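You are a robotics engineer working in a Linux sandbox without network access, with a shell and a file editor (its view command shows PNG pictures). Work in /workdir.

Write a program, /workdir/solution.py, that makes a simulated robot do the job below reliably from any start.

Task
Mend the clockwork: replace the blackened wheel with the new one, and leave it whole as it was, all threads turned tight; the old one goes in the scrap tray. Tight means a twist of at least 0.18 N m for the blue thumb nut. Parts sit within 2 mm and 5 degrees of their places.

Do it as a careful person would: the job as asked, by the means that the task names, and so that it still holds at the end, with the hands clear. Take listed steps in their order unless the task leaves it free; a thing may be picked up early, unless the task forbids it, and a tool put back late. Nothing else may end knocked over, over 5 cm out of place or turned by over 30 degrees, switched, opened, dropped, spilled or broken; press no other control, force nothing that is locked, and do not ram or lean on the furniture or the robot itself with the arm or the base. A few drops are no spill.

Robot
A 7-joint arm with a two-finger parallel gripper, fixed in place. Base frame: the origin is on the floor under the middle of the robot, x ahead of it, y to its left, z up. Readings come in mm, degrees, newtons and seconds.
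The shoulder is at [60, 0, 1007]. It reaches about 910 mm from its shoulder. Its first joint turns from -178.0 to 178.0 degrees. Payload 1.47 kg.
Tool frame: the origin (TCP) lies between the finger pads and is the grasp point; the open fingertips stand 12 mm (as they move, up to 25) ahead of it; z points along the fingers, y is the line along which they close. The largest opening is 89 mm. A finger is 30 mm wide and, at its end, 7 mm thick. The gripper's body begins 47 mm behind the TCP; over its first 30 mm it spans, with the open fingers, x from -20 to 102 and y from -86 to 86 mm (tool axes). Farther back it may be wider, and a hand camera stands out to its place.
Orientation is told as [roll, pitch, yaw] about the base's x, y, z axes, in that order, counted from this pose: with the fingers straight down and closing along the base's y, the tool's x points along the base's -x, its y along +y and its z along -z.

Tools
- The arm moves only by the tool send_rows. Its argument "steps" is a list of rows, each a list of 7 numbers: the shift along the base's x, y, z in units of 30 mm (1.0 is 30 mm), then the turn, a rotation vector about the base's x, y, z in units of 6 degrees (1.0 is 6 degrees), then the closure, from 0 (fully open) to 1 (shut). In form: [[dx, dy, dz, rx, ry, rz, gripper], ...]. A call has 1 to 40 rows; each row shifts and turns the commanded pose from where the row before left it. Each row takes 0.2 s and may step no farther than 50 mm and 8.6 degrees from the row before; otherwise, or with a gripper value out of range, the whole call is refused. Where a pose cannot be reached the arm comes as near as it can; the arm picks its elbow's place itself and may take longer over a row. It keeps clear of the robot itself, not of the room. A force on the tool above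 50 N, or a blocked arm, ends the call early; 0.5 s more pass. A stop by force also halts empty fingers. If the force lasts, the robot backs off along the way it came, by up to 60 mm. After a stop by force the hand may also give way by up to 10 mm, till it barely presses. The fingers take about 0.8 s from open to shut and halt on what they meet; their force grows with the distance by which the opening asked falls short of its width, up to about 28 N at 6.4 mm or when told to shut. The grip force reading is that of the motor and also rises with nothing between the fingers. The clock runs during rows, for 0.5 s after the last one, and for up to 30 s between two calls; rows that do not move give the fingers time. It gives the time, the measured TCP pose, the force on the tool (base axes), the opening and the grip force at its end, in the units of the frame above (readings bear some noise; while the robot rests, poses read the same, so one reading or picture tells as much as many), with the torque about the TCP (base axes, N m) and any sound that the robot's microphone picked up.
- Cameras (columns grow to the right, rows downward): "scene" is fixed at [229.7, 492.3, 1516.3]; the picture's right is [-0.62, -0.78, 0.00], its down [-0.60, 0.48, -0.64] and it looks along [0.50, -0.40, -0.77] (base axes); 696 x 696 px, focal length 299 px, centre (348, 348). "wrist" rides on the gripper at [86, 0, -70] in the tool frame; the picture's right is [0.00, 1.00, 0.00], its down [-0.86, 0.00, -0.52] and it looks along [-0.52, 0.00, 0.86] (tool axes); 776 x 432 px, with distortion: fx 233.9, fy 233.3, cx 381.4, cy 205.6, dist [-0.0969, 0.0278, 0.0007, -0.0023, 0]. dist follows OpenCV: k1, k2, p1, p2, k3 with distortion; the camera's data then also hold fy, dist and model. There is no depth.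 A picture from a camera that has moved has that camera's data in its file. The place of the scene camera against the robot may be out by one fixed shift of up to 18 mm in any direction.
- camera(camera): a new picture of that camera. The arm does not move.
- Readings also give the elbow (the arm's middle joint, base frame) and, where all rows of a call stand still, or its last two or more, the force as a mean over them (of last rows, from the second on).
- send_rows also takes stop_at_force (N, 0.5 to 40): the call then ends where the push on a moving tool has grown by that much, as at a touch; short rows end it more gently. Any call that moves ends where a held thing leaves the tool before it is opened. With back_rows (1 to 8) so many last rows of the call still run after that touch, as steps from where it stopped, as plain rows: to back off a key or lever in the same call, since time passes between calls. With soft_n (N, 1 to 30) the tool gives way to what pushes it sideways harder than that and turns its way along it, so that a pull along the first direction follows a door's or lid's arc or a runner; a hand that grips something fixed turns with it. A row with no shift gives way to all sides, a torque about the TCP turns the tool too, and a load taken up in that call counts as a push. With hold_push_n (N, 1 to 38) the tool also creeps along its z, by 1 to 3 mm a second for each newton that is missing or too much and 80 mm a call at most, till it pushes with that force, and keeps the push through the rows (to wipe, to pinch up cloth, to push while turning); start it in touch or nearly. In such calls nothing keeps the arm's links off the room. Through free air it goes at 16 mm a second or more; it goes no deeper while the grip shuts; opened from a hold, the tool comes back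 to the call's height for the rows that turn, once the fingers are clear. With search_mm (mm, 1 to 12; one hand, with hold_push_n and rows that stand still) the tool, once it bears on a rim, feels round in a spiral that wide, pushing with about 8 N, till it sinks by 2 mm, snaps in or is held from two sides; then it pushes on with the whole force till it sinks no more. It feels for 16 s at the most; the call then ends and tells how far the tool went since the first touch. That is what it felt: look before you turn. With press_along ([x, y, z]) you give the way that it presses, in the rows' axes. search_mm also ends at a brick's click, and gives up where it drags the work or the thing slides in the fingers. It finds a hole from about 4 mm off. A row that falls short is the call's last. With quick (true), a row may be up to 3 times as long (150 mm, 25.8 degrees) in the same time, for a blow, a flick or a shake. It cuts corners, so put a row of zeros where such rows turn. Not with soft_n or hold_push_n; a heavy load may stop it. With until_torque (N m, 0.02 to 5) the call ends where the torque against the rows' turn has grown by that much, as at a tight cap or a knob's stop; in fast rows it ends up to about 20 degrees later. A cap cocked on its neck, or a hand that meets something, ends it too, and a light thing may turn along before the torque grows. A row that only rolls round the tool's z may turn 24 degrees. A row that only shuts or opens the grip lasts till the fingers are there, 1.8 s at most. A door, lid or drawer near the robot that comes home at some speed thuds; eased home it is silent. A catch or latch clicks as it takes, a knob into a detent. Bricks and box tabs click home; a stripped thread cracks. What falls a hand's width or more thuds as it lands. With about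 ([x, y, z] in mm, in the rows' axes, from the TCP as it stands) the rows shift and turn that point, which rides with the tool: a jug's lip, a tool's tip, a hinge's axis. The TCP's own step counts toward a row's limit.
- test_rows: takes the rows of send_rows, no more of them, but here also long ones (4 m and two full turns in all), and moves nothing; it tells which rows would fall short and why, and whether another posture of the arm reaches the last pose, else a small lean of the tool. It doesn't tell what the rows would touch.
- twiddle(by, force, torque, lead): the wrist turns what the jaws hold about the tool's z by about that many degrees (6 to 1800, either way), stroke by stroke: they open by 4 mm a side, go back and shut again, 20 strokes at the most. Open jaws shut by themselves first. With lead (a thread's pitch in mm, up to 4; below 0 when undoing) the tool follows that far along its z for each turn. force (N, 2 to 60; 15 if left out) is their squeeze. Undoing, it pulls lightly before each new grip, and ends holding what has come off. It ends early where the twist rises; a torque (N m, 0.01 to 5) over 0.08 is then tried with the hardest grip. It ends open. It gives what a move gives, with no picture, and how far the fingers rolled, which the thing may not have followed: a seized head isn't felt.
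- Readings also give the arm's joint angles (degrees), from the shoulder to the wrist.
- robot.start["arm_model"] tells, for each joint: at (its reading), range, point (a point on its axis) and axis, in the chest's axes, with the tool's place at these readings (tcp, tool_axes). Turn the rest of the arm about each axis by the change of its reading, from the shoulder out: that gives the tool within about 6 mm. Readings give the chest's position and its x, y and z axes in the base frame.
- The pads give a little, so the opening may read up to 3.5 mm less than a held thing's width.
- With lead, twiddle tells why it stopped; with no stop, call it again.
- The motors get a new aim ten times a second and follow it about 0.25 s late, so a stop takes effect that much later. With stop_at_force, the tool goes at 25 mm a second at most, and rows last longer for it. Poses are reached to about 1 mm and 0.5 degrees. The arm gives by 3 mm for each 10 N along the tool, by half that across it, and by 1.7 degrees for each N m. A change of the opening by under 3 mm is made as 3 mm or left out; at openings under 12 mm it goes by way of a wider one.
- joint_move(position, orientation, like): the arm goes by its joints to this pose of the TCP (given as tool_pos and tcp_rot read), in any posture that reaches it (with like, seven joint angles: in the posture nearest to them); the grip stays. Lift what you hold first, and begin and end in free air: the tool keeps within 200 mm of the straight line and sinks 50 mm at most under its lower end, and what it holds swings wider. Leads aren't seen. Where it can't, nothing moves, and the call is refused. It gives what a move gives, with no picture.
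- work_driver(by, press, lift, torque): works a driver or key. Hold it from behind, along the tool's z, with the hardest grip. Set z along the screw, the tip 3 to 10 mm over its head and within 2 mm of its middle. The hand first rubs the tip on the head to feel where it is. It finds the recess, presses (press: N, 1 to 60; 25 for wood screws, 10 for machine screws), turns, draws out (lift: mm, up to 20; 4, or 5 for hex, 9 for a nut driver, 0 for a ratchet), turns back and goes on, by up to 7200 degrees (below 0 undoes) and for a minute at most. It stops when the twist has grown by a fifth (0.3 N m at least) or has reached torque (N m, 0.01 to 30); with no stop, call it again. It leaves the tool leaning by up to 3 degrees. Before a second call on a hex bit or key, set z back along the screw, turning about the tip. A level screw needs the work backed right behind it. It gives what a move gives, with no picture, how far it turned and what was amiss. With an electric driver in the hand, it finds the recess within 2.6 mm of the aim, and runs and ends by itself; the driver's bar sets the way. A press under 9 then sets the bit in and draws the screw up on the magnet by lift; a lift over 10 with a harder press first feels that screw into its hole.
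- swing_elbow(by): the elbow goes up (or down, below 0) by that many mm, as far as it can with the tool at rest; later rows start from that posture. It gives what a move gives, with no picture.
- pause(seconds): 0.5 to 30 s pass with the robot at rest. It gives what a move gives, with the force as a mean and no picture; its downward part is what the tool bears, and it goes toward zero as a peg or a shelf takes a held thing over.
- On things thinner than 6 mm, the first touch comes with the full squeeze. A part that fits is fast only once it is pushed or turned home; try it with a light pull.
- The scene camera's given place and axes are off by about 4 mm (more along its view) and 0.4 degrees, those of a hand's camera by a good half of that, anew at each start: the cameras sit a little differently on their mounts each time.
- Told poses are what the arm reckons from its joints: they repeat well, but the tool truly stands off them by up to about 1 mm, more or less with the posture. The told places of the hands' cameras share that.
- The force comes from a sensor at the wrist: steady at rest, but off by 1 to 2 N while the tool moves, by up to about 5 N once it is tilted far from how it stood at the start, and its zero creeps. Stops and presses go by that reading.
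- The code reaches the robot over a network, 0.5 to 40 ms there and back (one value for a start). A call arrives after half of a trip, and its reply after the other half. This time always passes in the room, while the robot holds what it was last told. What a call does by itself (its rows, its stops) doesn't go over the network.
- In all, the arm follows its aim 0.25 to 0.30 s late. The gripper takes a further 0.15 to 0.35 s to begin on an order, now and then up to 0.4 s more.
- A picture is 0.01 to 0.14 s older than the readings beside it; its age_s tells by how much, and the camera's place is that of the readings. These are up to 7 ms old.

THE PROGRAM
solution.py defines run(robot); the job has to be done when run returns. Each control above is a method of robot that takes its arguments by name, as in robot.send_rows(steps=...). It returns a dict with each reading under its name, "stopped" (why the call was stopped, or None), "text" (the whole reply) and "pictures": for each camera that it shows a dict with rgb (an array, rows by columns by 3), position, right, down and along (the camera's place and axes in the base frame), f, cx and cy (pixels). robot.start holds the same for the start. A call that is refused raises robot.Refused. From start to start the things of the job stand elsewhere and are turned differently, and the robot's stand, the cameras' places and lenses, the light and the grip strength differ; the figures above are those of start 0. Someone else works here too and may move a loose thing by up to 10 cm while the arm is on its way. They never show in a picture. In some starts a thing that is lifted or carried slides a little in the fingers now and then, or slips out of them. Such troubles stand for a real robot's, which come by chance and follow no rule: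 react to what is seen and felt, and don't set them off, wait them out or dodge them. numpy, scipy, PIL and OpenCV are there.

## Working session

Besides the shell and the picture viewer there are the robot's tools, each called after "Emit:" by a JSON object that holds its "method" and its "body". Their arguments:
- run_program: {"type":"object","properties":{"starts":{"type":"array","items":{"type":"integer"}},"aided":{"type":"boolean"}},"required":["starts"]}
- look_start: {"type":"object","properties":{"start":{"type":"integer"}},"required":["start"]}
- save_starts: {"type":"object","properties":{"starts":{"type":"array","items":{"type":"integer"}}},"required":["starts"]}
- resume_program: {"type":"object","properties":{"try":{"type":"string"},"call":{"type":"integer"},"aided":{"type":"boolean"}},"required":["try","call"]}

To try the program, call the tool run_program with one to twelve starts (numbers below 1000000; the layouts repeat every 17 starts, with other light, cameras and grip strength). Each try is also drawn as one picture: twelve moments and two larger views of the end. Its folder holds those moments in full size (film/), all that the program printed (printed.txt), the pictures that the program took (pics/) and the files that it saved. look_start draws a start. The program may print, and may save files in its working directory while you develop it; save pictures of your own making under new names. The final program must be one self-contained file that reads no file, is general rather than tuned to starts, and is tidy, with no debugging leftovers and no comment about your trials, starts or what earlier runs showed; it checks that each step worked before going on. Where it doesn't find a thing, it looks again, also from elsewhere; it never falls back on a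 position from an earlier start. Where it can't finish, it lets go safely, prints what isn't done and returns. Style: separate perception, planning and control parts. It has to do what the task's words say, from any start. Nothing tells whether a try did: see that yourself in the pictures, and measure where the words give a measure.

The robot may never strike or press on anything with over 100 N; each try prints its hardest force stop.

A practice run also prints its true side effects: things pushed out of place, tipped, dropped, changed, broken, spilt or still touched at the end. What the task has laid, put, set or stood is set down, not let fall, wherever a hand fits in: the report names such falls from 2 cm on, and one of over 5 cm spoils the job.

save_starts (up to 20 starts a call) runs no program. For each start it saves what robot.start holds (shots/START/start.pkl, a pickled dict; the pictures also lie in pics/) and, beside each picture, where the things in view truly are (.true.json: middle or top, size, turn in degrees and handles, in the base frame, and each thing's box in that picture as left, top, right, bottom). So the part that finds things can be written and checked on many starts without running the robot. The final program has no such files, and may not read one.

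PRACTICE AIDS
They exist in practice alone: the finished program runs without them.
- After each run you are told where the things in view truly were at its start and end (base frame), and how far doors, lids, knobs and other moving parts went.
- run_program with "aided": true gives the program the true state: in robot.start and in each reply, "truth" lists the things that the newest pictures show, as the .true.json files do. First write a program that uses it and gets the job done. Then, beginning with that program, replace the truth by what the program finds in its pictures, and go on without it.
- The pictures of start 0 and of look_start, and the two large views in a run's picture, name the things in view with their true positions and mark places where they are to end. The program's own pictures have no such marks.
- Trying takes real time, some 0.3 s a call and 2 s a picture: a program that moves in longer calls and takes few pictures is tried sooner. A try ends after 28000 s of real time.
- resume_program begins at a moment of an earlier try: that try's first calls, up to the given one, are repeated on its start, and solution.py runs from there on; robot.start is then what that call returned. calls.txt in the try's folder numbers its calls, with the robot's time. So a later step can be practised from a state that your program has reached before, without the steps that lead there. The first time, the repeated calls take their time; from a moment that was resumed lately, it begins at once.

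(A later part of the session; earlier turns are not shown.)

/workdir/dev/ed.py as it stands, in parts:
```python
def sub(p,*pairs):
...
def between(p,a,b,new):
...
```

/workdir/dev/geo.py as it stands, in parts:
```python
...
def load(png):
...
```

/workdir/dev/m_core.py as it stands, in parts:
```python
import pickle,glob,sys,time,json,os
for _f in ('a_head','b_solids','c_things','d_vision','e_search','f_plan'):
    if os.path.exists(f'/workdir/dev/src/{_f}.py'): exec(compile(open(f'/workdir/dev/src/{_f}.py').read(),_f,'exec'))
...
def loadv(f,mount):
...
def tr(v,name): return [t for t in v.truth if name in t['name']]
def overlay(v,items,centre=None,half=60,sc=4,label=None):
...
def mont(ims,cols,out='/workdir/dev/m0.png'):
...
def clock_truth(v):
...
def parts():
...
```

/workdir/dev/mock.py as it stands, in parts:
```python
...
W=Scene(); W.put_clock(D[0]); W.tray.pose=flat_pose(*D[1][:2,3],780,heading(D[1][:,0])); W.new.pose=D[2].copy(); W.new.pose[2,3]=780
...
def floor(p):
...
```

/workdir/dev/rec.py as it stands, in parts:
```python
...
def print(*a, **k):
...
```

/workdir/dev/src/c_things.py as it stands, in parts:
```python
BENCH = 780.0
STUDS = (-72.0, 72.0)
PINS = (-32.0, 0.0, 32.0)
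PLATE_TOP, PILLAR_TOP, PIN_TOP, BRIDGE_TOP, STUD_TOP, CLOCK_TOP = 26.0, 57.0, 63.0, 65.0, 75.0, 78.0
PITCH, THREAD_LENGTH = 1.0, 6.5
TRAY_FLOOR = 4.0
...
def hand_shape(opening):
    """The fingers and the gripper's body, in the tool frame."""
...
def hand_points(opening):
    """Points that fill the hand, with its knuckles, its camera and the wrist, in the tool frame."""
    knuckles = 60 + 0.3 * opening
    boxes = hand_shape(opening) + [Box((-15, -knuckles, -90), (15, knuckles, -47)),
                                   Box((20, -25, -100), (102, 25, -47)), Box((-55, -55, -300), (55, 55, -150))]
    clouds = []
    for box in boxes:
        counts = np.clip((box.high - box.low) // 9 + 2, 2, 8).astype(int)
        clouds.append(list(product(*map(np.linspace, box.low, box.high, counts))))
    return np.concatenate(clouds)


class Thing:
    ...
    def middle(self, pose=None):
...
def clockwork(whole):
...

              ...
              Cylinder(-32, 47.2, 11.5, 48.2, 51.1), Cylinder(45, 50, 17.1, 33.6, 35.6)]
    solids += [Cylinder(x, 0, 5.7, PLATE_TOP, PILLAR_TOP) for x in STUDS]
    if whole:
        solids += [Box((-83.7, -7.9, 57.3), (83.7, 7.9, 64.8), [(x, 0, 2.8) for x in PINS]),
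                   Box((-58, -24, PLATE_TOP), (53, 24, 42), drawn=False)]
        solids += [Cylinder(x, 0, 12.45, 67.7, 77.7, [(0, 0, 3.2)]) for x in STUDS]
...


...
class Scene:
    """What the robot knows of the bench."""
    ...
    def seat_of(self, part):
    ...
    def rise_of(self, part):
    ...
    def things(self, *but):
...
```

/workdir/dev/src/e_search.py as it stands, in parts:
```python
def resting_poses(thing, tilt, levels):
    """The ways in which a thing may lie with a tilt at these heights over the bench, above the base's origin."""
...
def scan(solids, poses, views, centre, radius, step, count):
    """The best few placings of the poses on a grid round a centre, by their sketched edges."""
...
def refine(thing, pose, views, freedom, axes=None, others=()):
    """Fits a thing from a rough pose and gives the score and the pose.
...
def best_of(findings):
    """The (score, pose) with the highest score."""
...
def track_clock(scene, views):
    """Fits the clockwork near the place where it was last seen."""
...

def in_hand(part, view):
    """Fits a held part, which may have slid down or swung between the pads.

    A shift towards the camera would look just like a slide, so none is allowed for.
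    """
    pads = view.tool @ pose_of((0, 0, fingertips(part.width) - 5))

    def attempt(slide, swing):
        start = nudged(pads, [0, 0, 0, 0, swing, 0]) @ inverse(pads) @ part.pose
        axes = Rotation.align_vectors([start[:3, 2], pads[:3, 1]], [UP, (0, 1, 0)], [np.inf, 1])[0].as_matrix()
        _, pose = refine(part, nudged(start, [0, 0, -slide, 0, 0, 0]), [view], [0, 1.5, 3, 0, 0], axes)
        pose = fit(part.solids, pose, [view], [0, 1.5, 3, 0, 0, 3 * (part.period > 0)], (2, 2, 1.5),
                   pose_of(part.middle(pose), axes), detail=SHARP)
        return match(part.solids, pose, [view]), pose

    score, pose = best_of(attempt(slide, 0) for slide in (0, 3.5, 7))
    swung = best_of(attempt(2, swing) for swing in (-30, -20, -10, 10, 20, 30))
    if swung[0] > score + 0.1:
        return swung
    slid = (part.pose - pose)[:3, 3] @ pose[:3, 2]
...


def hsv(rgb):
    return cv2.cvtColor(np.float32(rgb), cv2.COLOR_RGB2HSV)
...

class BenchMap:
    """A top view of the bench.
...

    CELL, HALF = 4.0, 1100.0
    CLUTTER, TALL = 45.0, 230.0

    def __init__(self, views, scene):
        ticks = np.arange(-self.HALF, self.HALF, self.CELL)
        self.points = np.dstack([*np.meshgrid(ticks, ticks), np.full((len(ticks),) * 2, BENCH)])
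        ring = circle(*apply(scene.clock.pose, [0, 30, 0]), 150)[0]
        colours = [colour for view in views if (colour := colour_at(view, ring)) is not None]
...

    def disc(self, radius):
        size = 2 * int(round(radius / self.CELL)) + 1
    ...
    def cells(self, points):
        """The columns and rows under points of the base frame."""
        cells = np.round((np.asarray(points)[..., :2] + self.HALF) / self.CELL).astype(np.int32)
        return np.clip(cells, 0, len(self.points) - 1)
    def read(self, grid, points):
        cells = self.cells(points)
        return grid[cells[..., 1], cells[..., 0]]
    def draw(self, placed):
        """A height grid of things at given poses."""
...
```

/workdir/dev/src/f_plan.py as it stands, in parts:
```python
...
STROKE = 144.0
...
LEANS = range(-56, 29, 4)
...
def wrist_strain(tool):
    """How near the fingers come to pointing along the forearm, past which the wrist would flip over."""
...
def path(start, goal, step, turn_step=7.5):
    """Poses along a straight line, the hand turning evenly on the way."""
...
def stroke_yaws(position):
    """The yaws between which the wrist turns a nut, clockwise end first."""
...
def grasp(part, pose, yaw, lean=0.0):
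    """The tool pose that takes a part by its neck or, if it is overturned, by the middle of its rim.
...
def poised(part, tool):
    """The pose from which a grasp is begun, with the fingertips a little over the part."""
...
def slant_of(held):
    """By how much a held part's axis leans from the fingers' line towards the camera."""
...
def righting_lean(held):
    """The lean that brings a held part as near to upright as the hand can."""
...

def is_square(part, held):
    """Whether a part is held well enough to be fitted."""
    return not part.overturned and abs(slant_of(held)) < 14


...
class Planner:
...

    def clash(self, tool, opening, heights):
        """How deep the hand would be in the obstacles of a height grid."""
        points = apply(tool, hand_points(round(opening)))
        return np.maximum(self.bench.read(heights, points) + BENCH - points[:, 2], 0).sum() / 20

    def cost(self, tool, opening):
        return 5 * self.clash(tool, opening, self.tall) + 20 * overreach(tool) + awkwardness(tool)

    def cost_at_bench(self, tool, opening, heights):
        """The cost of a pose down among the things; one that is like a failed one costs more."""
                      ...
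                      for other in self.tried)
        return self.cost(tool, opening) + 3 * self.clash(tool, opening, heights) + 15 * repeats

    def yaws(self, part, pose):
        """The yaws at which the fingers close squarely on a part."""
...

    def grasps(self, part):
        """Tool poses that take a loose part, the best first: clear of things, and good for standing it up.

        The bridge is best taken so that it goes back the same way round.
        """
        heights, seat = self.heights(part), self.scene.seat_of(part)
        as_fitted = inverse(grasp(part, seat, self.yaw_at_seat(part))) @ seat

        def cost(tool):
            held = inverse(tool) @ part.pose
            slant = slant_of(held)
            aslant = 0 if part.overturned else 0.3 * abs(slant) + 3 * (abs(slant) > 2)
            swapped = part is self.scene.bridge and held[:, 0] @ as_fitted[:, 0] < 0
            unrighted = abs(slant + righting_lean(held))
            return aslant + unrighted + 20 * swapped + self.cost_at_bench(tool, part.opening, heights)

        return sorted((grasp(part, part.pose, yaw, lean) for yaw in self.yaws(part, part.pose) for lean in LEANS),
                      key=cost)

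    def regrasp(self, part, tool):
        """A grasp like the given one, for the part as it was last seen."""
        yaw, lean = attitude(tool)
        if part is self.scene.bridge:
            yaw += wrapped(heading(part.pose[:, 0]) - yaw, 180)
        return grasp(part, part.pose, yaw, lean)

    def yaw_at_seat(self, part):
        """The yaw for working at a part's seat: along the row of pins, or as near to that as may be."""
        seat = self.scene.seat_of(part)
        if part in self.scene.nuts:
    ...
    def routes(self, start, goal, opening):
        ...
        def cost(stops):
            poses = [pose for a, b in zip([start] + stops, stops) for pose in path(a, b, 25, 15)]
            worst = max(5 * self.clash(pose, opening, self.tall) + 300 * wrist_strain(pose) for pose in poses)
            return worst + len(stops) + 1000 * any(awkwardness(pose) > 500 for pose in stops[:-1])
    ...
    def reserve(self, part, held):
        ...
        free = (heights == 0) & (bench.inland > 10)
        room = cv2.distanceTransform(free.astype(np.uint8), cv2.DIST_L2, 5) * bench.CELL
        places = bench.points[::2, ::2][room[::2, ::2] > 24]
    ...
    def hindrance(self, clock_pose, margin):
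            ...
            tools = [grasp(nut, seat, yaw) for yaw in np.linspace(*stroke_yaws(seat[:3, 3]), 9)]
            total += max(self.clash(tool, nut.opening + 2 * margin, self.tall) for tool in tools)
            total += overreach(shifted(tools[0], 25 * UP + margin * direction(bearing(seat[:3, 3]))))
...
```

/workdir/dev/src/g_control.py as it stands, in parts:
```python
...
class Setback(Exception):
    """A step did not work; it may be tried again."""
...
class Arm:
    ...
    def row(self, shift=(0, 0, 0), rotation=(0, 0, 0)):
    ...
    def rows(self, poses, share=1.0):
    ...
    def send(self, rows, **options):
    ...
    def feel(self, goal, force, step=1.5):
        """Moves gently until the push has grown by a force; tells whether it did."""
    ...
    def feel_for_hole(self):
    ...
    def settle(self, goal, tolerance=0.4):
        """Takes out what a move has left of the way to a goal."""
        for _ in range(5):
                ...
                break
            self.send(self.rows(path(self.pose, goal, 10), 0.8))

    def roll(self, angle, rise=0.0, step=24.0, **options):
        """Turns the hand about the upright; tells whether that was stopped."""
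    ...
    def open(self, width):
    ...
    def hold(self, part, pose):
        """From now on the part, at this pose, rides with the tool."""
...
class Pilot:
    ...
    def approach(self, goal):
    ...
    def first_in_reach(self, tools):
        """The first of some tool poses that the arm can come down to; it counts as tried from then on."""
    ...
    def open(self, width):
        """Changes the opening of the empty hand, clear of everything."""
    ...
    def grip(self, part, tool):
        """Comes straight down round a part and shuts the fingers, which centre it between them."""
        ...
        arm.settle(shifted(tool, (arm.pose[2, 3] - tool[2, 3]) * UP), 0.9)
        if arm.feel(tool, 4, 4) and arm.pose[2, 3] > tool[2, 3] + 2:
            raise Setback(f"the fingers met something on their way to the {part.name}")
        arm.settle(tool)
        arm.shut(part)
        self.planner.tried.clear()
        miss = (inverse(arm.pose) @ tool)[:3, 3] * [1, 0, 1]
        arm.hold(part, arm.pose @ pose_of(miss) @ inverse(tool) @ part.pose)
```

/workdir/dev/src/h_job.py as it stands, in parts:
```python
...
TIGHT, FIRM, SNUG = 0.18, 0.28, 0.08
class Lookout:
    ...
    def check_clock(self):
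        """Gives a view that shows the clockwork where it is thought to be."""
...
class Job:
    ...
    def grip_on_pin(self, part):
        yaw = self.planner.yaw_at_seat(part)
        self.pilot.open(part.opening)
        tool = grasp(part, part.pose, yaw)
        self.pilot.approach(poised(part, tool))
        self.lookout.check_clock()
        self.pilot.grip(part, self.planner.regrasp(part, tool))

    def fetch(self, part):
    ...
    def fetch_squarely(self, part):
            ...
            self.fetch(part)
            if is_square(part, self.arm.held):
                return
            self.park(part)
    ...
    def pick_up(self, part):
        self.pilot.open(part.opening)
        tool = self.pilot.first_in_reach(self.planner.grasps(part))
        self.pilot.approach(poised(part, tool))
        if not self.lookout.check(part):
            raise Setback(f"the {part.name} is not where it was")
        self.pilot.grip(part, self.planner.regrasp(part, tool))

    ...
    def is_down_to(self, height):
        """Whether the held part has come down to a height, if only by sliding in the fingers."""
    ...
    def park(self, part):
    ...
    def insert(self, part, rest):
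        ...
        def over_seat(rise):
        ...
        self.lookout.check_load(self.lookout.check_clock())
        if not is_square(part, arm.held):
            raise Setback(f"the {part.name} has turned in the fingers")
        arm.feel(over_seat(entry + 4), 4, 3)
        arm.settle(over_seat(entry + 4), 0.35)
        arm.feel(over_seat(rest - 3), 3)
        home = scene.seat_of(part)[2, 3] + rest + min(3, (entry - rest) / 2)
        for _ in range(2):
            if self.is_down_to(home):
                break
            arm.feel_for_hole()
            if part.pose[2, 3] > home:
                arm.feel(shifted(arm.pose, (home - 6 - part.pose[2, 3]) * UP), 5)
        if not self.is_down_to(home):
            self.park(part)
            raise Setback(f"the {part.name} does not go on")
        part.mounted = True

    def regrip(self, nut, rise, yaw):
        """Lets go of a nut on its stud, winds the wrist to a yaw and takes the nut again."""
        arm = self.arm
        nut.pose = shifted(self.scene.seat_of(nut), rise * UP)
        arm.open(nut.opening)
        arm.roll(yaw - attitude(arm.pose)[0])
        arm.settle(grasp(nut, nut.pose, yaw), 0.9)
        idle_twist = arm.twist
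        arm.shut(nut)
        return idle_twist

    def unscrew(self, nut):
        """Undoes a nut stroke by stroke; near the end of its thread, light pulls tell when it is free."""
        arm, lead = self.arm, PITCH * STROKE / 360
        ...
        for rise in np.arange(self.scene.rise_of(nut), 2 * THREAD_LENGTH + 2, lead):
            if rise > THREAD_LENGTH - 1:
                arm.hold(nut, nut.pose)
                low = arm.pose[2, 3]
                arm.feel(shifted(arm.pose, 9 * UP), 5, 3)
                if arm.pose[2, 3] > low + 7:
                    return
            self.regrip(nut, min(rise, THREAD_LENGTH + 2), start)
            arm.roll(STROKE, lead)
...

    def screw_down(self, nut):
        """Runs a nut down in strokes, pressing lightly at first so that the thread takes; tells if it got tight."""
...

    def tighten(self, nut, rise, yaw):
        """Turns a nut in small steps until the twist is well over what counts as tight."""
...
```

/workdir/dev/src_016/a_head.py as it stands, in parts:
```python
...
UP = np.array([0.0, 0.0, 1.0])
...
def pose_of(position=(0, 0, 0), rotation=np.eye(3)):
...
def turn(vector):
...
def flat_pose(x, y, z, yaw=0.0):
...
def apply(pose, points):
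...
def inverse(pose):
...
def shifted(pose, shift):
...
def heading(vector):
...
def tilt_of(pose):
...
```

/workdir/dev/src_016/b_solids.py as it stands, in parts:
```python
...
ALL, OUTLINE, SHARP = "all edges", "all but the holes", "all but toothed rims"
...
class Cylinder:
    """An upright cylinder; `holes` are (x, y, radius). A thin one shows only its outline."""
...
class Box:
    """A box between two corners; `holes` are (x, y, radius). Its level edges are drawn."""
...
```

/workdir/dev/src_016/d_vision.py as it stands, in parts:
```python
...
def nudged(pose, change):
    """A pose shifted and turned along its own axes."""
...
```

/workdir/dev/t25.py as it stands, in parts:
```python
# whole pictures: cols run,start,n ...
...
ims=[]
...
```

```bash
cd /workdir
cat dev/t19.py; cat dev/t24.py; python dev/t18.py 3 018,147,46,silver,30 018,147,47,silver,30 018,147,48,silver,30
```

```text
exec(open('/workdir/dev/m_core.py').read())
P=parts()
def lv(f):
    v=pickle.load(open(f,'rb')); return loadv(f,v['mount'].copy())
for a in sys.argv[1:]:
    r,s,n,k=a.split(','); n=int(n)
    V=[lv(f'/workdir/runs/{r}_start{s}/v{i:03d}.pkl') for i in range(n-2,n+1)]
    t=min([t for v in V for t in tr(v,k)],key=lambda t:np.linalg.norm(np.array(t['centre'][:2])-V[1].tool[:2,3]))
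    t0=time.time(); F=search(P[k],V,np.array(t['centre'])+[5,5,0],130,(0,9,26,38)); print(a,t['centre'],t['tilt'],'%.1fs'%(time.time()-t0))
    print('   ',' | '.join('%.2f %s t%.0f u%.1f'%(sc,(P[k].middle(p)-t['centre']).round(0),tilt_of(p),P[k].underside(p)-780) for sc,p in F[:4]))
exec(open('/workdir/dev/m_core.py').read())
def lv(r,s,i):
    f=f'/workdir/runs/{r}_start{s}/v{i:03d}.pkl'; v=pickle.load(open(f,'rb')); return loadv(f,v['mount'].copy())
P=parts()
cases=[('016',116,99,'copper',(597,428)),('016',116,108,'copper',(595,428)),('016',116,119,'copper',(595,428)),('016',116,60,'copper',(365,423)),('016',116,65,'copper',(305,420)),('016',116,70,'copper',(318,420)),
('016',102,61,'copper',(476,185)),('016',102,66,'copper',(485,212)),('016',102,71,'copper',(476,185)),('016',102,56,'silver',(512,267)),('016',102,76,'new',(556,346)),('016',116,75,'new',(595,338)),('016',116,55,'silver',(534,174)),
('016',102,45,'silver',(558,120)),('016',102,48,'silver',(558,120)),('016',110,45,'silver',(537,337)),('016',110,60,'silver',(537,337)),('016',114,50,'silver',(550,176)),('016',116,50,'silver',(566,224)),('016',116,159,'silver',(534,174)),
('015',111,8,'new',(517,50)),('015',111,45,'copper',(602,207)),('015',109,38,'silver',(588,364)),('015',3,32,'black',(454,93))]
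ims=[]
for r,s,n,k,c in cases[int(sys.argv[1])::2]:
    V=[lv(r,s,i) for i in range(n-2,n+1)]; t=P[k]; t0=time.time()
    F=search(t,V,np.array([*c,790.])+[7,5,0],130,(0,9))
    T=[x for v in V for x in tr(v,k) if 'centre' in x]
    print(r,s,n,k,'%.0fs'%(time.time()-t0),'truth',(T[0]['centre'],T[0]['tilt']) if T else None)
    print('    ',' | '.join('%.2f c%d %s t%.0f u%.1f'%(sc,off_colour(t,p,V),t.middle(p).round(0),tilt_of(p),t.underside(p)-780) for sc,p in F[:3]))
    p=F[0][1]; v=V[1]
    cv2.imwrite('/tmp/c_%s_%03d.png'%(s,n),cv2.resize(overlay(v,[(t.solids,p)],t.middle(p),half=45,sc=5),(260,260),interpolation=cv2.INTER_AREA))
018,147,46,silver,30 {'name': 'silver escape wheel', 'centre': [604.0, 112.0, 795.0], 'size': [41.0, 41.0, 30.0], 'yaw': -151.0, 'tilt': 54, 'foot_top_z': [766.0, 824.0]}
018,147,47,silver,30 {'name': 'silver escape wheel', 'centre': [604.0, 112.0, 795.0], 'size': [41.0, 41.0, 30.0], 'yaw': -151.0, 'tilt': 54, 'foot_top_z': [766.0, 824.0]}
018,147,48,silver,30 {'name': 'silver escape wheel', 'centre': [604.0, 112.0, 795.0], 'size': [41.0, 41.0, 30.0], 'yaw': -151.0, 'tilt': 54, 'foot_top_z': [766.0, 824.0]}
```

View /workdir/dev/m0.png

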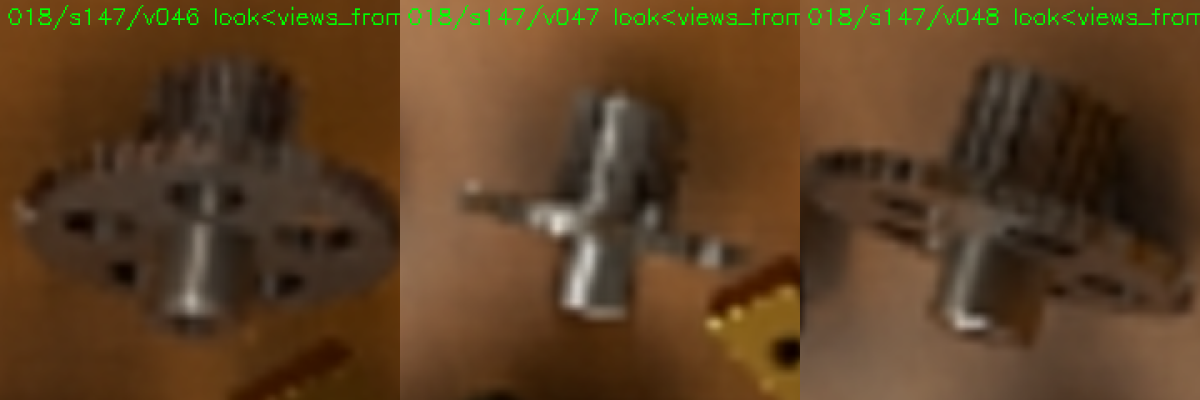

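```bash
cd /workdir; cat >> dev/m_core.py <<'E'
def lv(r,s,i):
    f=f'/workdir/runs/{r}_start{s}/v{int(i):03d}.pkl'; v=pickle.load(open(f,'rb')); return loadv(f,v['mount'].copy())
def from_truth(thing,V,t):
    """best fit near the told centre with the told tilt"""
    best=[]
    for yaw in range(0,360,15):
        p=flat_pose(0,0,0,yaw)@pose_of(rotation=turn((0,t['tilt'],0))); p=shifted(p,np.array(t['centre'])-thing.middle(p))
        best.append((match(thing.solids,p,V,blur=2.0),p))
    return best_of(refine(thing,p,V,[2,2,2,5,5]) for _,p in sorted(best,key=lambda x:-x[0])[:5])
E
cat > dev/t28.py <<'E'
exec(open('/workdir/dev/m_core.py').read())
P=parts(); V=[lv('018',147,i) for i in (46,47,48)]; t=tr(V[0],'silver')[0]; th=P['silver']
sc,p=from_truth(th,V,t); print(sc,th.middle(p),tilt_of(p),[match(th.solids,p,[v]) for v in V])
for rad,lev in ((130,(0,9,26,38)),(130,(0,)),(40,(0,))):
    R=scan(th.solids,resting_poses(th,th.rests[1],lev),V,np.array([597,132,790.]),rad,3,12)
    print(rad,lev,[(th.middle(r)-th.middle(p)).round(0).tolist() for r in R])
    print([round(refine(th,r,V,[4,4,4,8,8])[0],2) for r in R])
mont([cv2.resize(overlay(v,[(th.solids,p)],th.middle(p),half=36,sc=6),(400,400)) for v in V],3)
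E
python dev/t28.py
```

```text
0.28076679987897135 [604.91044246 112.26922565 794.59589742] 52.86715030282564 [0.2895529547318716, 0.25943604923593694, 0.2567876267433167]
130 (0, 9, 26, 38) [[-29.0, -35.0, 1.0], [-133.0, 93.0, 39.0], [40.0, -103.0, 27.0], [-29.0, -41.0, 1.0], [-28.0, -30.0, 1.0], [112.0, 117.0, 1.0], [-41.0, -33.0, 1.0], [-131.0, 74.0, 27.0], [-134.0, 91.0, 39.0], [-36.0, -43.0, 1.0], [-130.0, 81.0, 39.0], [49.0, -89.0, 1.0]]
[0.21, 0.2, 0.13, 0.14, 0.16, 0.19, 0.12, 0.21, 0.23, 0.13, 0.2, 0.11]
130 (0,) [[-29.0, -35.0, 1.0], [-29.0, -41.0, 1.0], [-28.0, -30.0, 1.0], [49.0, -92.0, 1.0], [112.0, 117.0, 1.0], [-41.0, -33.0, 1.0], [-36.0, -43.0, 1.0], [108.0, 110.0, 1.0], [110.0, 116.0, 1.0], [47.0, -94.0, 1.0], [109.0, 108.0, 1.0], [45.0, -16.0, 1.0]]
[0.21, 0.14, 0.16, 0.13, 0.19, 0.12, 0.13, 0.14, 0.17, 0.13, 0.21, 0.16]
40 (0,) [[1.0, -1.0, 1.0], [2.0, 5.0, 1.0], [4.0, 4.0, 1.0], [-26.0, -23.0, 1.0], [-2.0, 5.0, 1.0], [2.0, 8.0, 1.0], [-4.0, -2.0, 1.0], [10.0, 10.0, 1.0], [26.0, -13.0, 1.0], [-37.0, -19.0, 1.0], [-34.0, -25.0, 1.0], [35.0, -11.0, 1.0]]
[0.28, 0.13, 0.11, 0.14, 0.08, 0.1, 0.11, 0.07, 0.12, 0.11, 0.06, 0.08]
```

```bash
cd /workdir; grep -n "STEP install new" -A40 runs/018_start137/log.txt | grep SNAP | head -3; grep -n "STEP scrap" -A12 runs/018_start137/log.txt | grep SNAP | head -2; cat > dev/t29.py <<'E'
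exec(open('/workdir/dev/m_core.py').read())
ims=[]
for a in sys.argv[2:]:
    r,s,n=a.split(','); v=lv(r,s,n); S=Scene(); S.clock.pose=clock_truth(v)
    for p in S.parts: p.mounted=False
    sc,p=track_clock(S,[v]); print(sc)
    sol=[x for x in S.clock.solids]
    for x in sol: x.drawn=True
    ims.append(cv2.resize(overlay(v,[(sol,p)],apply(p,[0,25,40]),half=110,sc=4),(760,760),interpolation=cv2.INTER_AREA))
mont(ims,int(sys.argv[1]))
E
python - <<'E'
import pickle
v=pickle.load(open('/workdir/runs/018_start137/v004.pkl','rb'))
for t in v['truth']:
    if any(k in t['name'] for k in ('plate','stand','bridge','nut')): print(t)
E
```

```text
336-#301 SNAP 29 look<check<pick_up
350-#314 SNAP 30 look<check_clock<insert
358-#320 SNAP 31 look<check_clock<check
300-#271 SNAP 24 look<check_clock<grip_on_pin
697-#621 SNAP 48 look<check<make_sure_of
{'name': 'clockwork plate', 'centre': [673.0, 173.0, 817.0], 'size': [172.0, 128.0, 75.0], 'yaw': -9.0, 'tilt': 0, 'foot_top_z': [780.0, 855.0]}
{'name': 'brass bridge', 'centre': [669.0, 144.0, 841.0], 'size': [168.0, 16.0, 8.0], 'yaw': -9.0, 'tilt': 0, 'foot_top_z': [837.0, 845.0]}
{'name': 'blue thumb nut', 'centre': [597.0, 155.0, 851.0], 'size': [26.0, 25.0, 13.0], 'yaw': -9.0, 'tilt': 0, 'foot_top_z': [845.0, 858.0]}
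{'name': 'blue thumb nut', 'centre': [740.0, 133.0, 851.0], 'size': [26.0, 25.0, 13.0], 'yaw': -9.0, 'tilt': 0, 'foot_top_z': [845.0, 858.0]}
{'name': 'wheel stand', 'centre': [435.0, 308.0, 791.0], 'size': [60.0, 60.0, 22.0], 'yaw': -135.0, 'tilt': 0, 'foot_top_z': [780.0, 802.0]}
```

```bash
cd /workdir; python dev/t29.py 2 018,137,30 018,148,48
```

```text
0.611911442047021
0.5344956495618383
```

View /workdir/dev/m0.png

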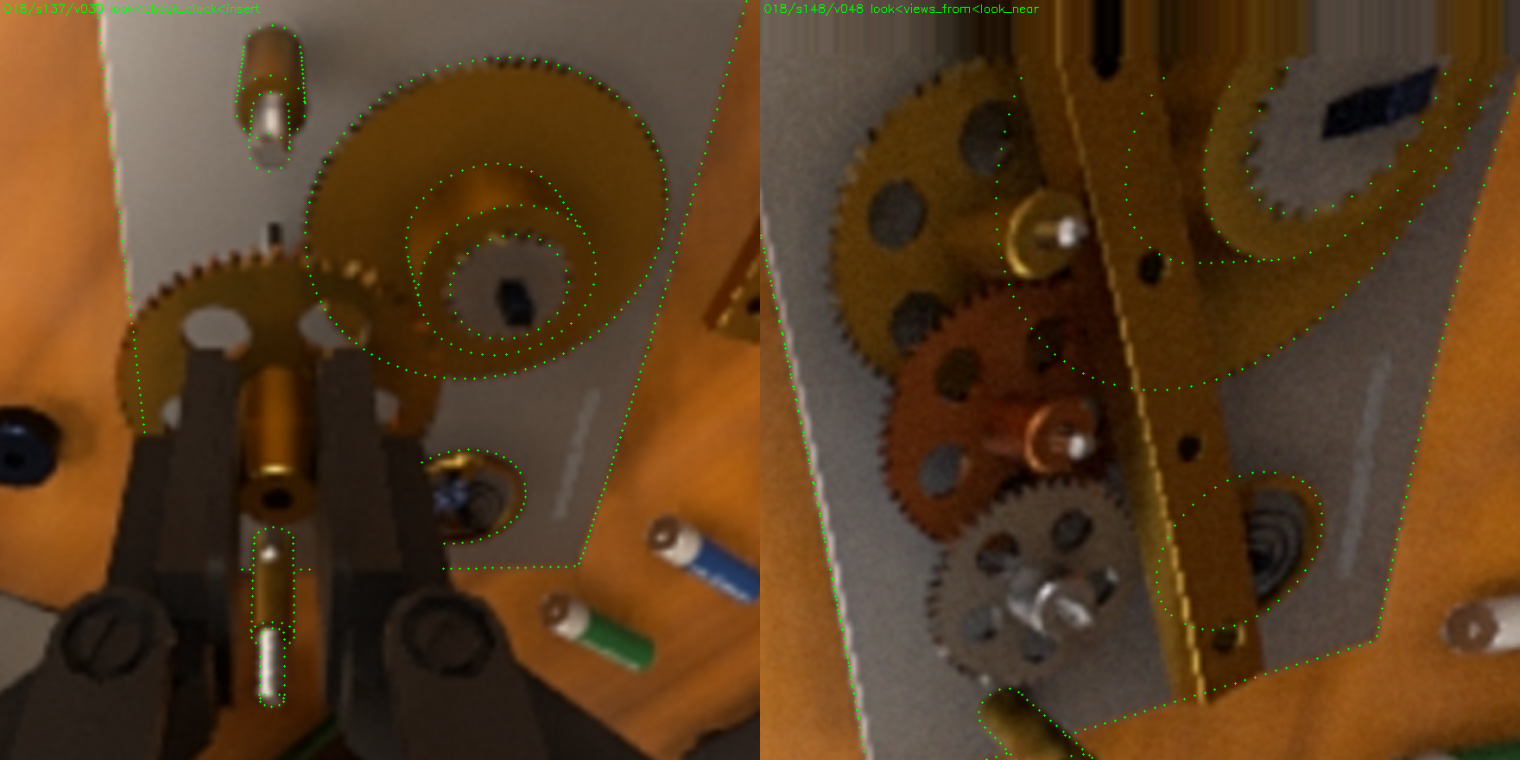

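```bash
cd /workdir; rm -rf dev/src_018; cp -r dev/src dev/src_018; cat dev/ed.py; cat dev/build.sh; cat dev/x_flip.py; cat dev/mock.py
```

```text
def sub(p,*pairs):
    p='/workdir/dev/src/'+p.replace('.py','')+'.py' if '/' not in p else p
    s=open(p).read()
    for a,b in pairs:
        assert s.count(a)==1,(p,a,s.count(a)); s=s.replace(a,b)
    open(p,'w').write(s)
def between(p,a,b,new):
    p='/workdir/dev/src/'+p.replace('.py','')+'.py' if '/' not in p else p
    s=open(p).read(); i=s.index(a); j=s.index(b,i+1) if b else len(s)
    open(p,'w').write(s[:i]+new+s[j:])
#!/bin/bash
# build.sh [final | extra dev files...]
cd /workdir
if [ "$1" = final ]; then cat dev/src/*.py > solution.py; else cat dev/src/*.py "$@" dev/rec.py > solution.py; fi
python -m py_compile solution.py && python dev/names.py solution.py && wc -l solution.py

# ---- DEV: overturn parts on purpose ----
_steps = Job.steps
def _overturn(self, part):
    global slant_of
    keep = slant_of
    for _ in range(3):
        if tilt_of(part.pose) > 120: break
        slant_of = lambda held: wrapped(keep(held) + 180)
        try:
            part.overturned = True
            self.park(part)
        finally:
            slant_of = keep
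        print('DEV', part.name, 'tilt', round(tilt_of(part.pose)))
def _dev_steps(self):
    for step in _steps(self):
        if step[0] == 'fit the new wheel':
            for part in (self.scene.nuts[0], self.scene.silver, self.scene.copper, self.scene.new):
                yield 'overturn', _overturn.__get__(self), part
        yield step
Job.steps = _dev_steps
"""Offline logic test: perfect arm, toy physics, perception stubbed by truth. usage: mock.py layout seed [trouble]"""
import sys,os,pickle,glob,copy
os.makedirs('/tmp/mock',exist_ok=True); os.chdir('/tmp/mock')
src=open('/workdir/solution.py').read(); cut=src.find('# ---- DEV recorder')
exec(compile(src[:cut] if cut>0 else src,'solution.py','exec'))
L=int(sys.argv[1]); rng=np.random.default_rng(int(sys.argv[2])); TROUBLE=float(sys.argv[3]) if len(sys.argv)>3 else 0
D=pickle.load(open('/workdir/dev/d13.pkl','rb'))[L]; PK=[pickle.load(open(f'/workdir/runs/011_start{L}/v00{i}.pkl','rb')) for i in range(3)]
W=Scene(); W.put_clock(D[0]); W.tray.pose=flat_pose(*D[1][:2,3],780,heading(D[1][:,0])); W.new.pose=D[2].copy(); W.new.pose[2,3]=780
for n in W.nuts: n.thread=-0.02
twin=lambda t:[x for x in (W.clock,W.tray,*W.parts) if x.name==t.name][0]
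def search(thing,views,centre,radius,levels=(0,),count=6):
    w=twin(thing); return [(0.6,w.pose.copy())] if np.abs(w.pose[:2,3]-centre[:2]).max()<radius else []
def calibrate(p,v): return 0.7,W.clock.pose.copy()
def track_clock(s,v): return (0.7,W.clock.pose.copy()) if np.linalg.norm(s.clock.pose[:2,3]-W.clock.pose[:2,3])<6 else (0.1,s.clock.pose)
def on_its_pin(s,p,v): return (0.6,twin(p).pose.copy()) if twin(p).mounted else (0.1,s.seat_of(p))
def confirm(s,t,v): return (0.6,twin(t).pose.copy()) if np.linalg.norm(twin(t).middle()-t.middle())<5 else (0.1,t.pose)
def in_hand(p,v): return 0.6,twin(p).pose.copy()
def has_its_colour(*a): return True
def floor(p):
    seat=W.seat_of(p)
    if np.linalg.norm(p.pose[:2,3]-seat[:2,3])<2: return seat[2,3]+(6.5 if p in W.nuts else 0),True
    return 780+4*(np.linalg.norm(p.pose[:2,3]-W.tray.pose[:2,3])<30),False
class Robot:
    class Refused(Exception): pass
    def __init__(s): s.T=tool_pose([430,50,1100],0); s.op=88.7; s.p=None; s.t=0; s.tz=0; s.k=0; s.start=s.reply()
    def reply(s,st=None):
        return dict(time=round(s.t,1),tool_pos=s.T[:3,3].round(2).tolist(),tcp_rot=Rotation.from_matrix(s.T[:3,:3]@FINGERS_DOWN).as_euler('xyz',degrees=True).round(2).tolist(),opening=s.op,ft_torque=[0,0,s.tz],stopped=st,force=[0,0,0],finger_force=0,text='',**{'joint angles':[0]*7})
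    def camera(s,camera):
        s.k+=1; return dict(pictures=PK[min(s.k-1,2)]['pictures'],truth=[dict(name=x.name,centre=x.middle().tolist(),tilt=0) for x in W.things()])
    def pause(s,seconds): return s.reply()
    def test_rows(s,steps): return dict(text='ok')
    def joint_move(s,position,orientation,like): s.T=pose_of(position,Rotation.from_euler('xyz',orientation,degrees=True).as_matrix()@FINGERS_DOWN); return s.reply()
    def scatter(s,p):
        tilt=p.rests[rng.integers(len(p.rests))]; z=-p.underside(pose_of(rotation=turn((0,tilt,0)))); xy=np.array([520,200])+rng.uniform(-40,40,2)
        p.pose=pose_of((*xy,780+z),turn(rng.uniform(0,360)*UP)@turn((0,tilt,0))); p.mounted=False; p.overturned=tilt>70
    def send_rows(s,steps,**o):
        assert 1<=len(steps)<=40; s.t+=0.5; s.tz=0
        for r in steps:
            d,w=np.array(r[:3])*30,np.array(r[3:6])*6; s.t+=0.2
            assert np.linalg.norm(d)<=50 and 0<=r[6]<=1 and (np.linalg.norm(w)<=8.6 or (abs(w[2])<=24.001 and np.hypot(*w[:2])<1e-6 and tilt_of(s.T)>177)),r
            if r[6]==1 and s.p is None and s.op>0:
                tips=apply(s.T,[0,0,22]); [setattr(p,'overturned',s.op>2*p.solids[0].radius+5) for p in W.parts if p.period==72]; dd=lambda p:np.linalg.norm(apply(p.pose,[0,0,p.solids[0].low if p.overturned else p.neck+3])-tips); near=sorted([p for p in W.parts if dd(p)<18],key=dd)
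                s.p=near[0] if near else None; s.p and s.p.overturned and print('   rim grip',s.p.name,round(tilt_of(s.p.pose)),'lean',round(attitude(s.T)[1])); s.op=s.p.width if near else 0
            elif r[6]<1:
                if s.p and not s.p.mounted:
                    z,on=floor(s.p); q=s.p; gap=q.underside(q.pose)-z; tl=tilt_of(q.pose); assert gap<(18 if q.overturned or tl>20 else 3),('dropped',gap); rest=min(q.rests,key=lambda r:abs(r-tl)); q.overturned and print('   tumble',round(tl),'->',round(rest),'gap',round(gap,1),'lean',round(attitude(s.T)[1])); q.overturned=rest>70; q.pose=pose_of(q.pose[:3,3],turn(heading(q.pose[:,2])*UP)@turn((0,rest,0))) if tl>4 else q.pose; q.pose[2,3]+=z-q.underside(q.pose); s.p.mounted=on
                    if on and s.p in W.nuts: s.p.thread=6.5
                s.p=None; s.op=(1-r[6])*88.7
            T=pose_of(s.T[:3,3]+d,turn(w)@s.T[:3,:3]); p=s.p
            assert overreach(T)<10,('reach',T[:3,3]); assert 2<bearing(T[:3,3])-attitude(T)[0]<350
            if p and p.mounted and p in W.nuts:
                if abs(w[2])>0.5:
                    p.thread=min(p.thread+w[2]/360,6.5); s.tz=max(0,-p.thread*360*0.015)
                    if p.thread<-0.08: p.thread=-0.08
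                    p.pose=shifted(W.seat_of(p),p.thread*UP); s.T=T
                    if s.tz>o.get('until_torque',9): return s.reply('torque')
                    continue
                if d[2]>1.5 and p.thread<6.3: s.T=shifted(s.T,UP); return s.reply('force')
                if d[2]>1.5: p.mounted=False
                else: s.T=T; continue
            if p is W.bridge and p.mounted and all(n.mounted for n in W.nuts): W.put_clock(T@inverse(s.T)@W.clock.pose)
            elif p:
                p.mounted=False; p.pose=T@inverse(s.T)@p.pose; z,on=floor(p)
                u=lowest_point(p,inverse(T)@p.pose,T)
                if u<z-0.01 and d[2]<0:
                    s.T=shifted(T,(z-u)*UP); p.pose[2,3]+=z-u; return s.reply('force')
                if p.pose[2,3]>800 and rng.random()<TROUBLE:
                    s.T=T; s.p=None; s.op=0; s.scatter(p); return s.reply('the held thing left the tool')
            elif rng.random()<TROUBLE/4:
                q=[x for x in W.parts if not x.mounted and x is not W.old]
                if q: s.scatter(q[rng.integers(len(q))])
            s.T=T
        return s.reply()
if cut>0: exec(compile(src[cut:],'rec','exec'))
R=Robot(); run(R)
print('END t',round(R.t),[(p.name[:6],p.mounted) for p in W.parts if p.mounted==(p is W.old)],W.is_in_tray(W.old),[round(n.thread*360) for n in W.nuts],(W.clock.pose-D[0])[:2,3].round(1))
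```

```bash
cd /workdir; cat > /tmp/e1.py <<'E'
exec(open('/workdir/dev/ed.py').read())
sub('c_things',("PITCH, THREAD_LENGTH = 1.0, 6.5","PITCH, THREAD_LENGTH = 1.0, 6.0"),
("""    boxes = hand_shape(opening) + [Box((-15, -knuckles, -90), (15, knuckles, -47)),
                                   Box((20, -25, -100), (102, 25, -47)), Box((-55, -55, -300), (55, 55, -150))]
    clouds = []
    for box in boxes:
        counts = np.clip((box.high - box.low) // 9 + 2, 2, 8).astype(int)
""","""    boxes = hand_shape(opening) + [Box((-15, -knuckles, -90), (15, knuckles, -47)),
                                   Box((20, -25, -100), (102, 25, -47)), Box((-55, -55, -300), (55, 55, -150))]
    clouds = []
    for box in boxes:
        spacing = 6 if box.high[2] > -30 else 10
        counts = np.clip((box.high - box.low) // spacing + 2, 2, 8).astype(int)
"""),
("""    solids += [Cylinder(x, 0, 5.7, PLATE_TOP, PILLAR_TOP) for x in STUDS]
""","""    solids += [Cylinder(x, 0, 5.7, PLATE_TOP, PILLAR_TOP) for x in STUDS]
    solids += [Cylinder(x, 0, 1.5, PLATE_TOP, PIN_TOP, drawn=False) for x in PINS]
    solids += [Cylinder(-32, 47.2, 3, 51.1, 62, drawn=False)]
"""))
between('e_search','def in_hand(','def hsv(','''def in_hand(part, view):
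    """Fits a held part, which may have slid down between the pads.

    A shift towards the camera would look just like a slide, so none is allowed for.
    """
    axes = Rotation.align_vectors([part.pose[:3, 2], view.tool[:3, 1]], [UP, (0, 1, 0)], [np.inf, 1])[0].as_matrix()

    def attempt(slide):
        _, pose = refine(part, nudged(part.pose, [0, 0, -slide, 0, 0, 0]), [view], [0, 1.5, 3, 0, 0], axes)
        pose = fit(part.solids, pose, [view], [0, 1.5, 3, 0, 0, 3 * (part.period > 0)], (2, 2, 1.5),
                   pose_of(part.middle(pose), axes), detail=SHARP)
        return match(part.solids, pose, [view]), pose

    score, pose = best_of(attempt(slide) for slide in (0, 3.5, 7))
    slid = (part.pose - pose)[:3, 3] @ pose[:3, 2]
    return score, pose if abs(slid) > 2 else shifted(pose, slid * pose[:3, 2])


''')
s=open('/workdir/dev/src/e_search.py').read()
i=s.index('    def disc(self, radius):'); methods=s[i:].rstrip('\n')+'\n'; s=s[:i].rstrip('\n')+'\n\n\n'
methods=methods.replace('self.CELL','self.cell').replace("+ self.HALF)","- self.corner)")
grid='''class Grid:
    """Square cells that lie on the bench round a centre."""

    def __init__(self, centre, half, cell):
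        self.corner, self.cell, ticks = np.subtract(centre[:2], half), cell, np.arange(0, 2 * half, cell)
        self.points = np.dstack([*np.meshgrid(*(self.corner[:, None] + ticks)), np.full((len(ticks),) * 2, BENCH)])

'''+methods+'''
    def clash(self, heights, tool, opening):
        """How deep the hand would be in the obstacles of a height grid."""
        points = apply(tool, hand_points(round(opening)))
        return np.maximum(self.read(heights, points) + BENCH - points[:, 2], 0).sum() / 20


'''
s=s.replace('class BenchMap:',grid+'class BenchMap(Grid):').replace("    CELL, HALF = 4.0, 1100.0\n","")
s=s.replace("""        ticks = np.arange(-self.HALF, self.HALF, self.CELL)
        self.points = np.dstack([*np.meshgrid(ticks, ticks), np.full((len(ticks),) * 2, BENCH)])
""","""        super().__init__((0, 0), 1100, 4.0)
""")
open('/workdir/dev/src/e_search.py','w').write(s)
sub('f_plan',('''def is_square(part, held):
    """Whether a part is held well enough to be fitted."""
    return not part.overturned and abs(slant_of(held)) < 14
''','''def is_square(held):
    """Whether a part is held well enough to be fitted: in line with the fingers, and by its middle."""
    return tilt_of(held) > 177 and abs(held[0, 3]) < 10
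'''),
('''    def clash(self, tool, opening, heights):
        """How deep the hand would be in the obstacles of a height grid."""
        points = apply(tool, hand_points(round(opening)))
        return np.maximum(self.bench.read(heights, points) + BENCH - points[:, 2], 0).sum() / 20

''',''),
("5 * self.clash(tool, opening, self.tall) + 20","5 * self.bench.clash(self.tall, tool, opening) + 20"),
("3 * self.clash(tool, opening, heights)","2 * self.bench.clash(heights, tool, opening)"),
("5 * self.clash(pose, opening, self.tall) + 300 * wrist_strain(pose) for pose in poses)","5 * self.bench.clash(self.tall, pose, opening) + 300 * wrist_strain(pose) for pose in poses)"),
("self.clash(tool, nut.opening + 2 * margin, self.tall)","self.bench.clash(self.tall, tool, nut.opening + 2 * margin)"),
("bench.CELL","bench.cell"))
between('f_plan','    def grasps(','    def yaw_at_seat','''    def grasps(self, part):
        """Tool poses that take a loose part, the best first: clear of things, and good for standing it up.

        In a tight place the hand may keep to one side, and take the bridge anywhere along its length.
        The bridge is best taken so that it goes back the same way round.
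        """
        is_bridge, heights, seat = part is self.scene.bridge, self.heights(part), self.scene.seat_of(part)
        as_fitted = inverse(grasp(part, seat, self.yaw_at_seat(part))) @ seat
        close = Grid(part.middle(), 260, 1.0)
        exact = cv2.dilate(close.draw([(thing, thing.pose) for thing in self.scene.things(part)]), close.disc(2))

        def cost(tool):
            held = inverse(tool) @ part.pose
            slant, (along, aside, _) = slant_of(held), np.abs(part.middle(held))
            unfit = 0 if part.overturned else 0.3 * abs(slant) + 0.1 * along + 25 * (not is_square(held))
            swapped = is_bridge and held[:, 0] @ as_fitted[:, 0] < 0
            return (unfit + abs(slant + righting_lean(held)) + 20 * swapped + 2 * aside
                    + 30 * close.clash(exact, tool, part.opening) + self.cost_at_bench(tool, part.opening, heights))

        places = [nudged(part.pose, [x, 0, 0, 0, 0, 0]) for x in (range(-80, 81, 16) if is_bridge else [0])]
        tools = sorted((grasp(part, *way) for way in product(places, self.yaws(part, part.pose), LEANS)), key=cost)
        return sorted((nudged(tool, [0, y, 0, 0, 0, 0]) for tool in tools[:60] for y in (-3, 0, 3)), key=cost)

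    def regrasp(self, part, tool, before):
        """A grasp that was planned for an earlier pose of a part, moved along with the part."""
        swing = heading(part.pose[:, 0]) - heading(before[:, 0]) if part is self.scene.bridge else 0.0
        return shifted(pose_of(part.middle(), turn(swing * UP)) @ shifted(tool, -part.middle(before)), 0)

'''.replace("shifted(pose_of(part.middle(), turn(swing * UP)) @ shifted(tool, -part.middle(before)), 0)","pose_of(part.middle(), turn(swing * UP)) @ shifted(tool, -part.middle(before))"))
sub('g_control',('''        """Takes out what a move has left of the way to a goal."""''','''        """Takes out what a move has left of the way to a goal; tells whether the hand is near it."""'''),
('''            self.send(self.rows(path(self.pose, goal, 10), 0.8))
''','''            self.send(self.rows(path(self.pose, goal, 10), 0.8))
        return np.linalg.norm((self.pose - goal)[:3, 3]) < 3.5
'''),
('''        if arm.feel(tool, 4, 4) and arm.pose[2, 3] > tool[2, 3] + 2:
            raise Setback(f"the fingers met something on their way to the {part.name}")
        arm.settle(tool)
''','''        if (arm.feel(tool, 4, 4) and arm.pose[2, 3] > tool[2, 3] + 2) or not arm.settle(tool):
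            raise Setback(f"the fingers did not get down to the {part.name}")
'''),
('''        miss = (inverse(arm.pose) @ tool)[:3, 3] * [1, 0, 1]
        arm.hold(part, arm.pose @ pose_of(miss) @ inverse(tool) @ part.pose)
''','''        held = shifted(inverse(tool) @ part.pose, (inverse(arm.pose) @ tool)[:3, 3])
        arm.hold(part, arm.pose @ shifted(held, part.middle(held) * [0, -1, 0]))
'''))
sub('h_job',('''        yaw = self.planner.yaw_at_seat(part)
        self.pilot.open(part.opening)
        tool = grasp(part, part.pose, yaw)
        self.pilot.approach(poised(part, tool))
        self.lookout.check_clock()
        self.pilot.grip(part, self.planner.regrasp(part, tool))
''','''        self.pilot.open(part.opening)
        tool, before = grasp(part, part.pose, self.planner.yaw_at_seat(part)), part.pose
        self.pilot.approach(poised(part, tool))
        self.lookout.check_clock()
        self.pilot.grip(part, self.planner.regrasp(part, tool, before))
'''),
("is_square(part, self.arm.held):\n                return","is_square(self.arm.held):\n                return"),
("        tool = self.pilot.first_in_reach(self.planner.grasps(part))\n","        tool, before = self.pilot.first_in_reach(self.planner.grasps(part)), part.pose\n"),
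('''is not where it was")
        self.pilot.grip(part, self.planner.regrasp(part, tool))''','''is not where it was")
        self.pilot.grip(part, self.planner.regrasp(part, tool, before))'''))
between('h_job',"        if not is_square(part, arm.held):","    def regrip(",'''        arm.feel(over_seat(entry + 4), 4, 3)
        home = scene.seat_of(part)[2, 3] + rest + min(3, (entry - rest) / 2)
        if not (arm.settle(over_seat(entry + 4), 0.35) and self.work_down(over_seat(rest - 3), home)):
            self.park(part)
            raise Setback(f"the {part.name} does not go on")
        part.mounted = True

    def work_down(self, goal, home):
        """Lowers the held part, feeling for its hole if it stops short; tells whether it got down to a height."""
        arm, part = self.arm, self.arm.load
        arm.feel(goal, 3)
        for _ in range(2):
            if self.is_down_to(home):
                return True
            arm.feel_for_hole()
            if part.pose[2, 3] > home:
                arm.feel(shifted(arm.pose, (home - 6 - part.pose[2, 3]) * UP), 5)
        return self.is_down_to(home)

    def comes_free(self, nut):
        """Pulls lightly on a nut in the fingers, and tells whether it came off its stud."""
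        arm, low = self.arm, self.arm.pose[2, 3]
        arm.hold(nut, nut.pose)
        arm.feel(shifted(arm.pose, 9 * UP), 5, 3)
        nut.mounted = arm.pose[2, 3] < low + 7
        return not nut.mounted

''')
sub('h_job',('''            if rise > THREAD_LENGTH - 1:
                arm.hold(nut, nut.pose)
                low = arm.pose[2, 3]
                arm.feel(shifted(arm.pose, 9 * UP), 5, 3)
                if arm.pose[2, 3] > low + 7:
                    return
''','''            if rise > THREAD_LENGTH - 0.6 and self.comes_free(nut):
                return
'''))
between('h_job',"    def screw_down(","    def tighten(",'''    def start_thread(self, nut):
        """Turns a nut under a light push, and makes sure that its thread has taken before it is let go."""
        self.arm.roll(-STROKE, hold_push_n=4)
        self.arm.send([self.arm.row(UP)])
        if self.comes_free(nut):
            raise Setback(f"the {nut.name} has not taken its thread")

    def screw_down(self, nut):
        """Runs a nut down stroke by stroke; tells whether it got tight."""
        arm, lead = self.arm, PITCH * STROKE / 360
        _, start = stroke_yaws(nut.pose[:3, 3])
        height = min(self.scene.rise_of(nut), THREAD_LENGTH)
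        if height > THREAD_LENGTH - 2:
            self.start_thread(nut)
        for stroke in range(1, 22):
            rise = max(height - stroke * lead, 0)
            self.regrip(nut, rise, start)
            if arm.roll(-STROKE, -lead, until_torque=SNUG) and self.tighten(nut, rise, start):
                return True
        return False

''')
E
python /tmp/e1.py; sed -i 's/(6\.5 if p in W.nuts/(6.0 if p in W.nuts/; s/thread=6\.5/thread=6.0/; s/360,6\.5)/360,6.0)/; s/p\.thread<6\.3/p.thread<5.85/' dev/mock.py; python - <<'E'
s=open('/workdir/dev/mock.py').read()
s=s.replace("            if p and p.mounted and p in W.nuts:\n","            if p in W.nuts and 'hold_push_n' in o and not p.mounted and floor(p)[1]: p.mounted=True; p.thread=6.0\n            if p and p.mounted and p in W.nuts:\n")
open('/workdir/dev/mock.py','w').write(s)
E
dev/build.sh; (time python dev/mock.py 2 1 0.002 | tail -5) & python dev/mock.py 1 2 0.003 | tail -12; wait
```

```text
1825 solution.py
Setback: the silver wheel slipped out of the fingers.
Stopped: the silver wheel cannot be found. Not done: take off the silver wheel; take off the copper wheel; put the blackened wheel in the scrap tray; fit the new wheel; fit the copper wheel; fit the silver wheel; fit the bridge; fit the first thumb nut; fit the second thumb nut; leave the clockwork in its place; see that the blackened wheel lies in the scrap tray.
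END t 285 [('blacke', True), ('new wh', False), ('silver', False), ('bridge', False), ('first ', False), ('second', False)] False [2153, 2153] [0. 0.]
   rim grip second thumb nut 90 lean 28
   tumble 6 -> 0 gap 10.4 lean -56
The second thumb nut took a twist of 0.45 N m.
The clockwork is mended, and the blackened wheel lies in the scrap tray.
END t 713 [] True [-29, -29] [-0. -0.]
real	0m23.025s
user	0m22.540s
sys	0m0.244s
```

```bash
cd /workdir; python dev/mock.py 1 2 0.003 >/dev/null; grep -n "silver wheel slipped" -A40 /tmp/mock/log.txt | grep -E "search|on_its|PRINT|track" | cut -c1-150 | head; wc -l dev/src/*.py | tail -1
```

```text
245:PRINT Setback: the silver wheel slipped out of the fingers.
258-    track_clock [] (0.70, [666.3 144.  780. ] y-8.6 t0.0)  0.0s
259-    on_its_pin ['silver wheel'] (0.10, [697.9 139.2 806. ] y-8.6 t0.0)  ERR [204.  -87.5  25.8] tilt 0 0.0s
260-    search ['silver wheel'] ((0.60, [493.9 226.7 810.2] y4.2 t180.0))  0.0s
270-    search ['silver wheel'] ((0.60, [493.9 226.7 810.2] y4.2 t180.0))  0.0s
280-    search ['silver wheel'] ((0.60, [493.9 226.7 810.2] y4.2 t180.0))  0.0s
 1754 total
```

```bash
cd /workdir; grep -E "'new wheel'" /tmp/mock/log.txt | head -2 | cut -c1-120; for a in "1 3" "3 4"; do python dev/mock.py $a 0.003 | tail -2 | cut -c1-200; done
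```

```text
    search ['new wheel'] ((0.60, [495.9 221.1 780. ] y26.6 t0.7))  0.0s
    search ['new wheel'] ((0.60, [495.9 221.1 780. ] y26.6 t0.7))  0.0s
The clockwork is mended, and the blackened wheel lies in the scrap tray.
END t 983 [] True [-29, -29] [0. 0.]
The clockwork is mended, and the blackened wheel lies in the scrap tray.
END t 704 [] True [-29, -29] [0. 0.]
```

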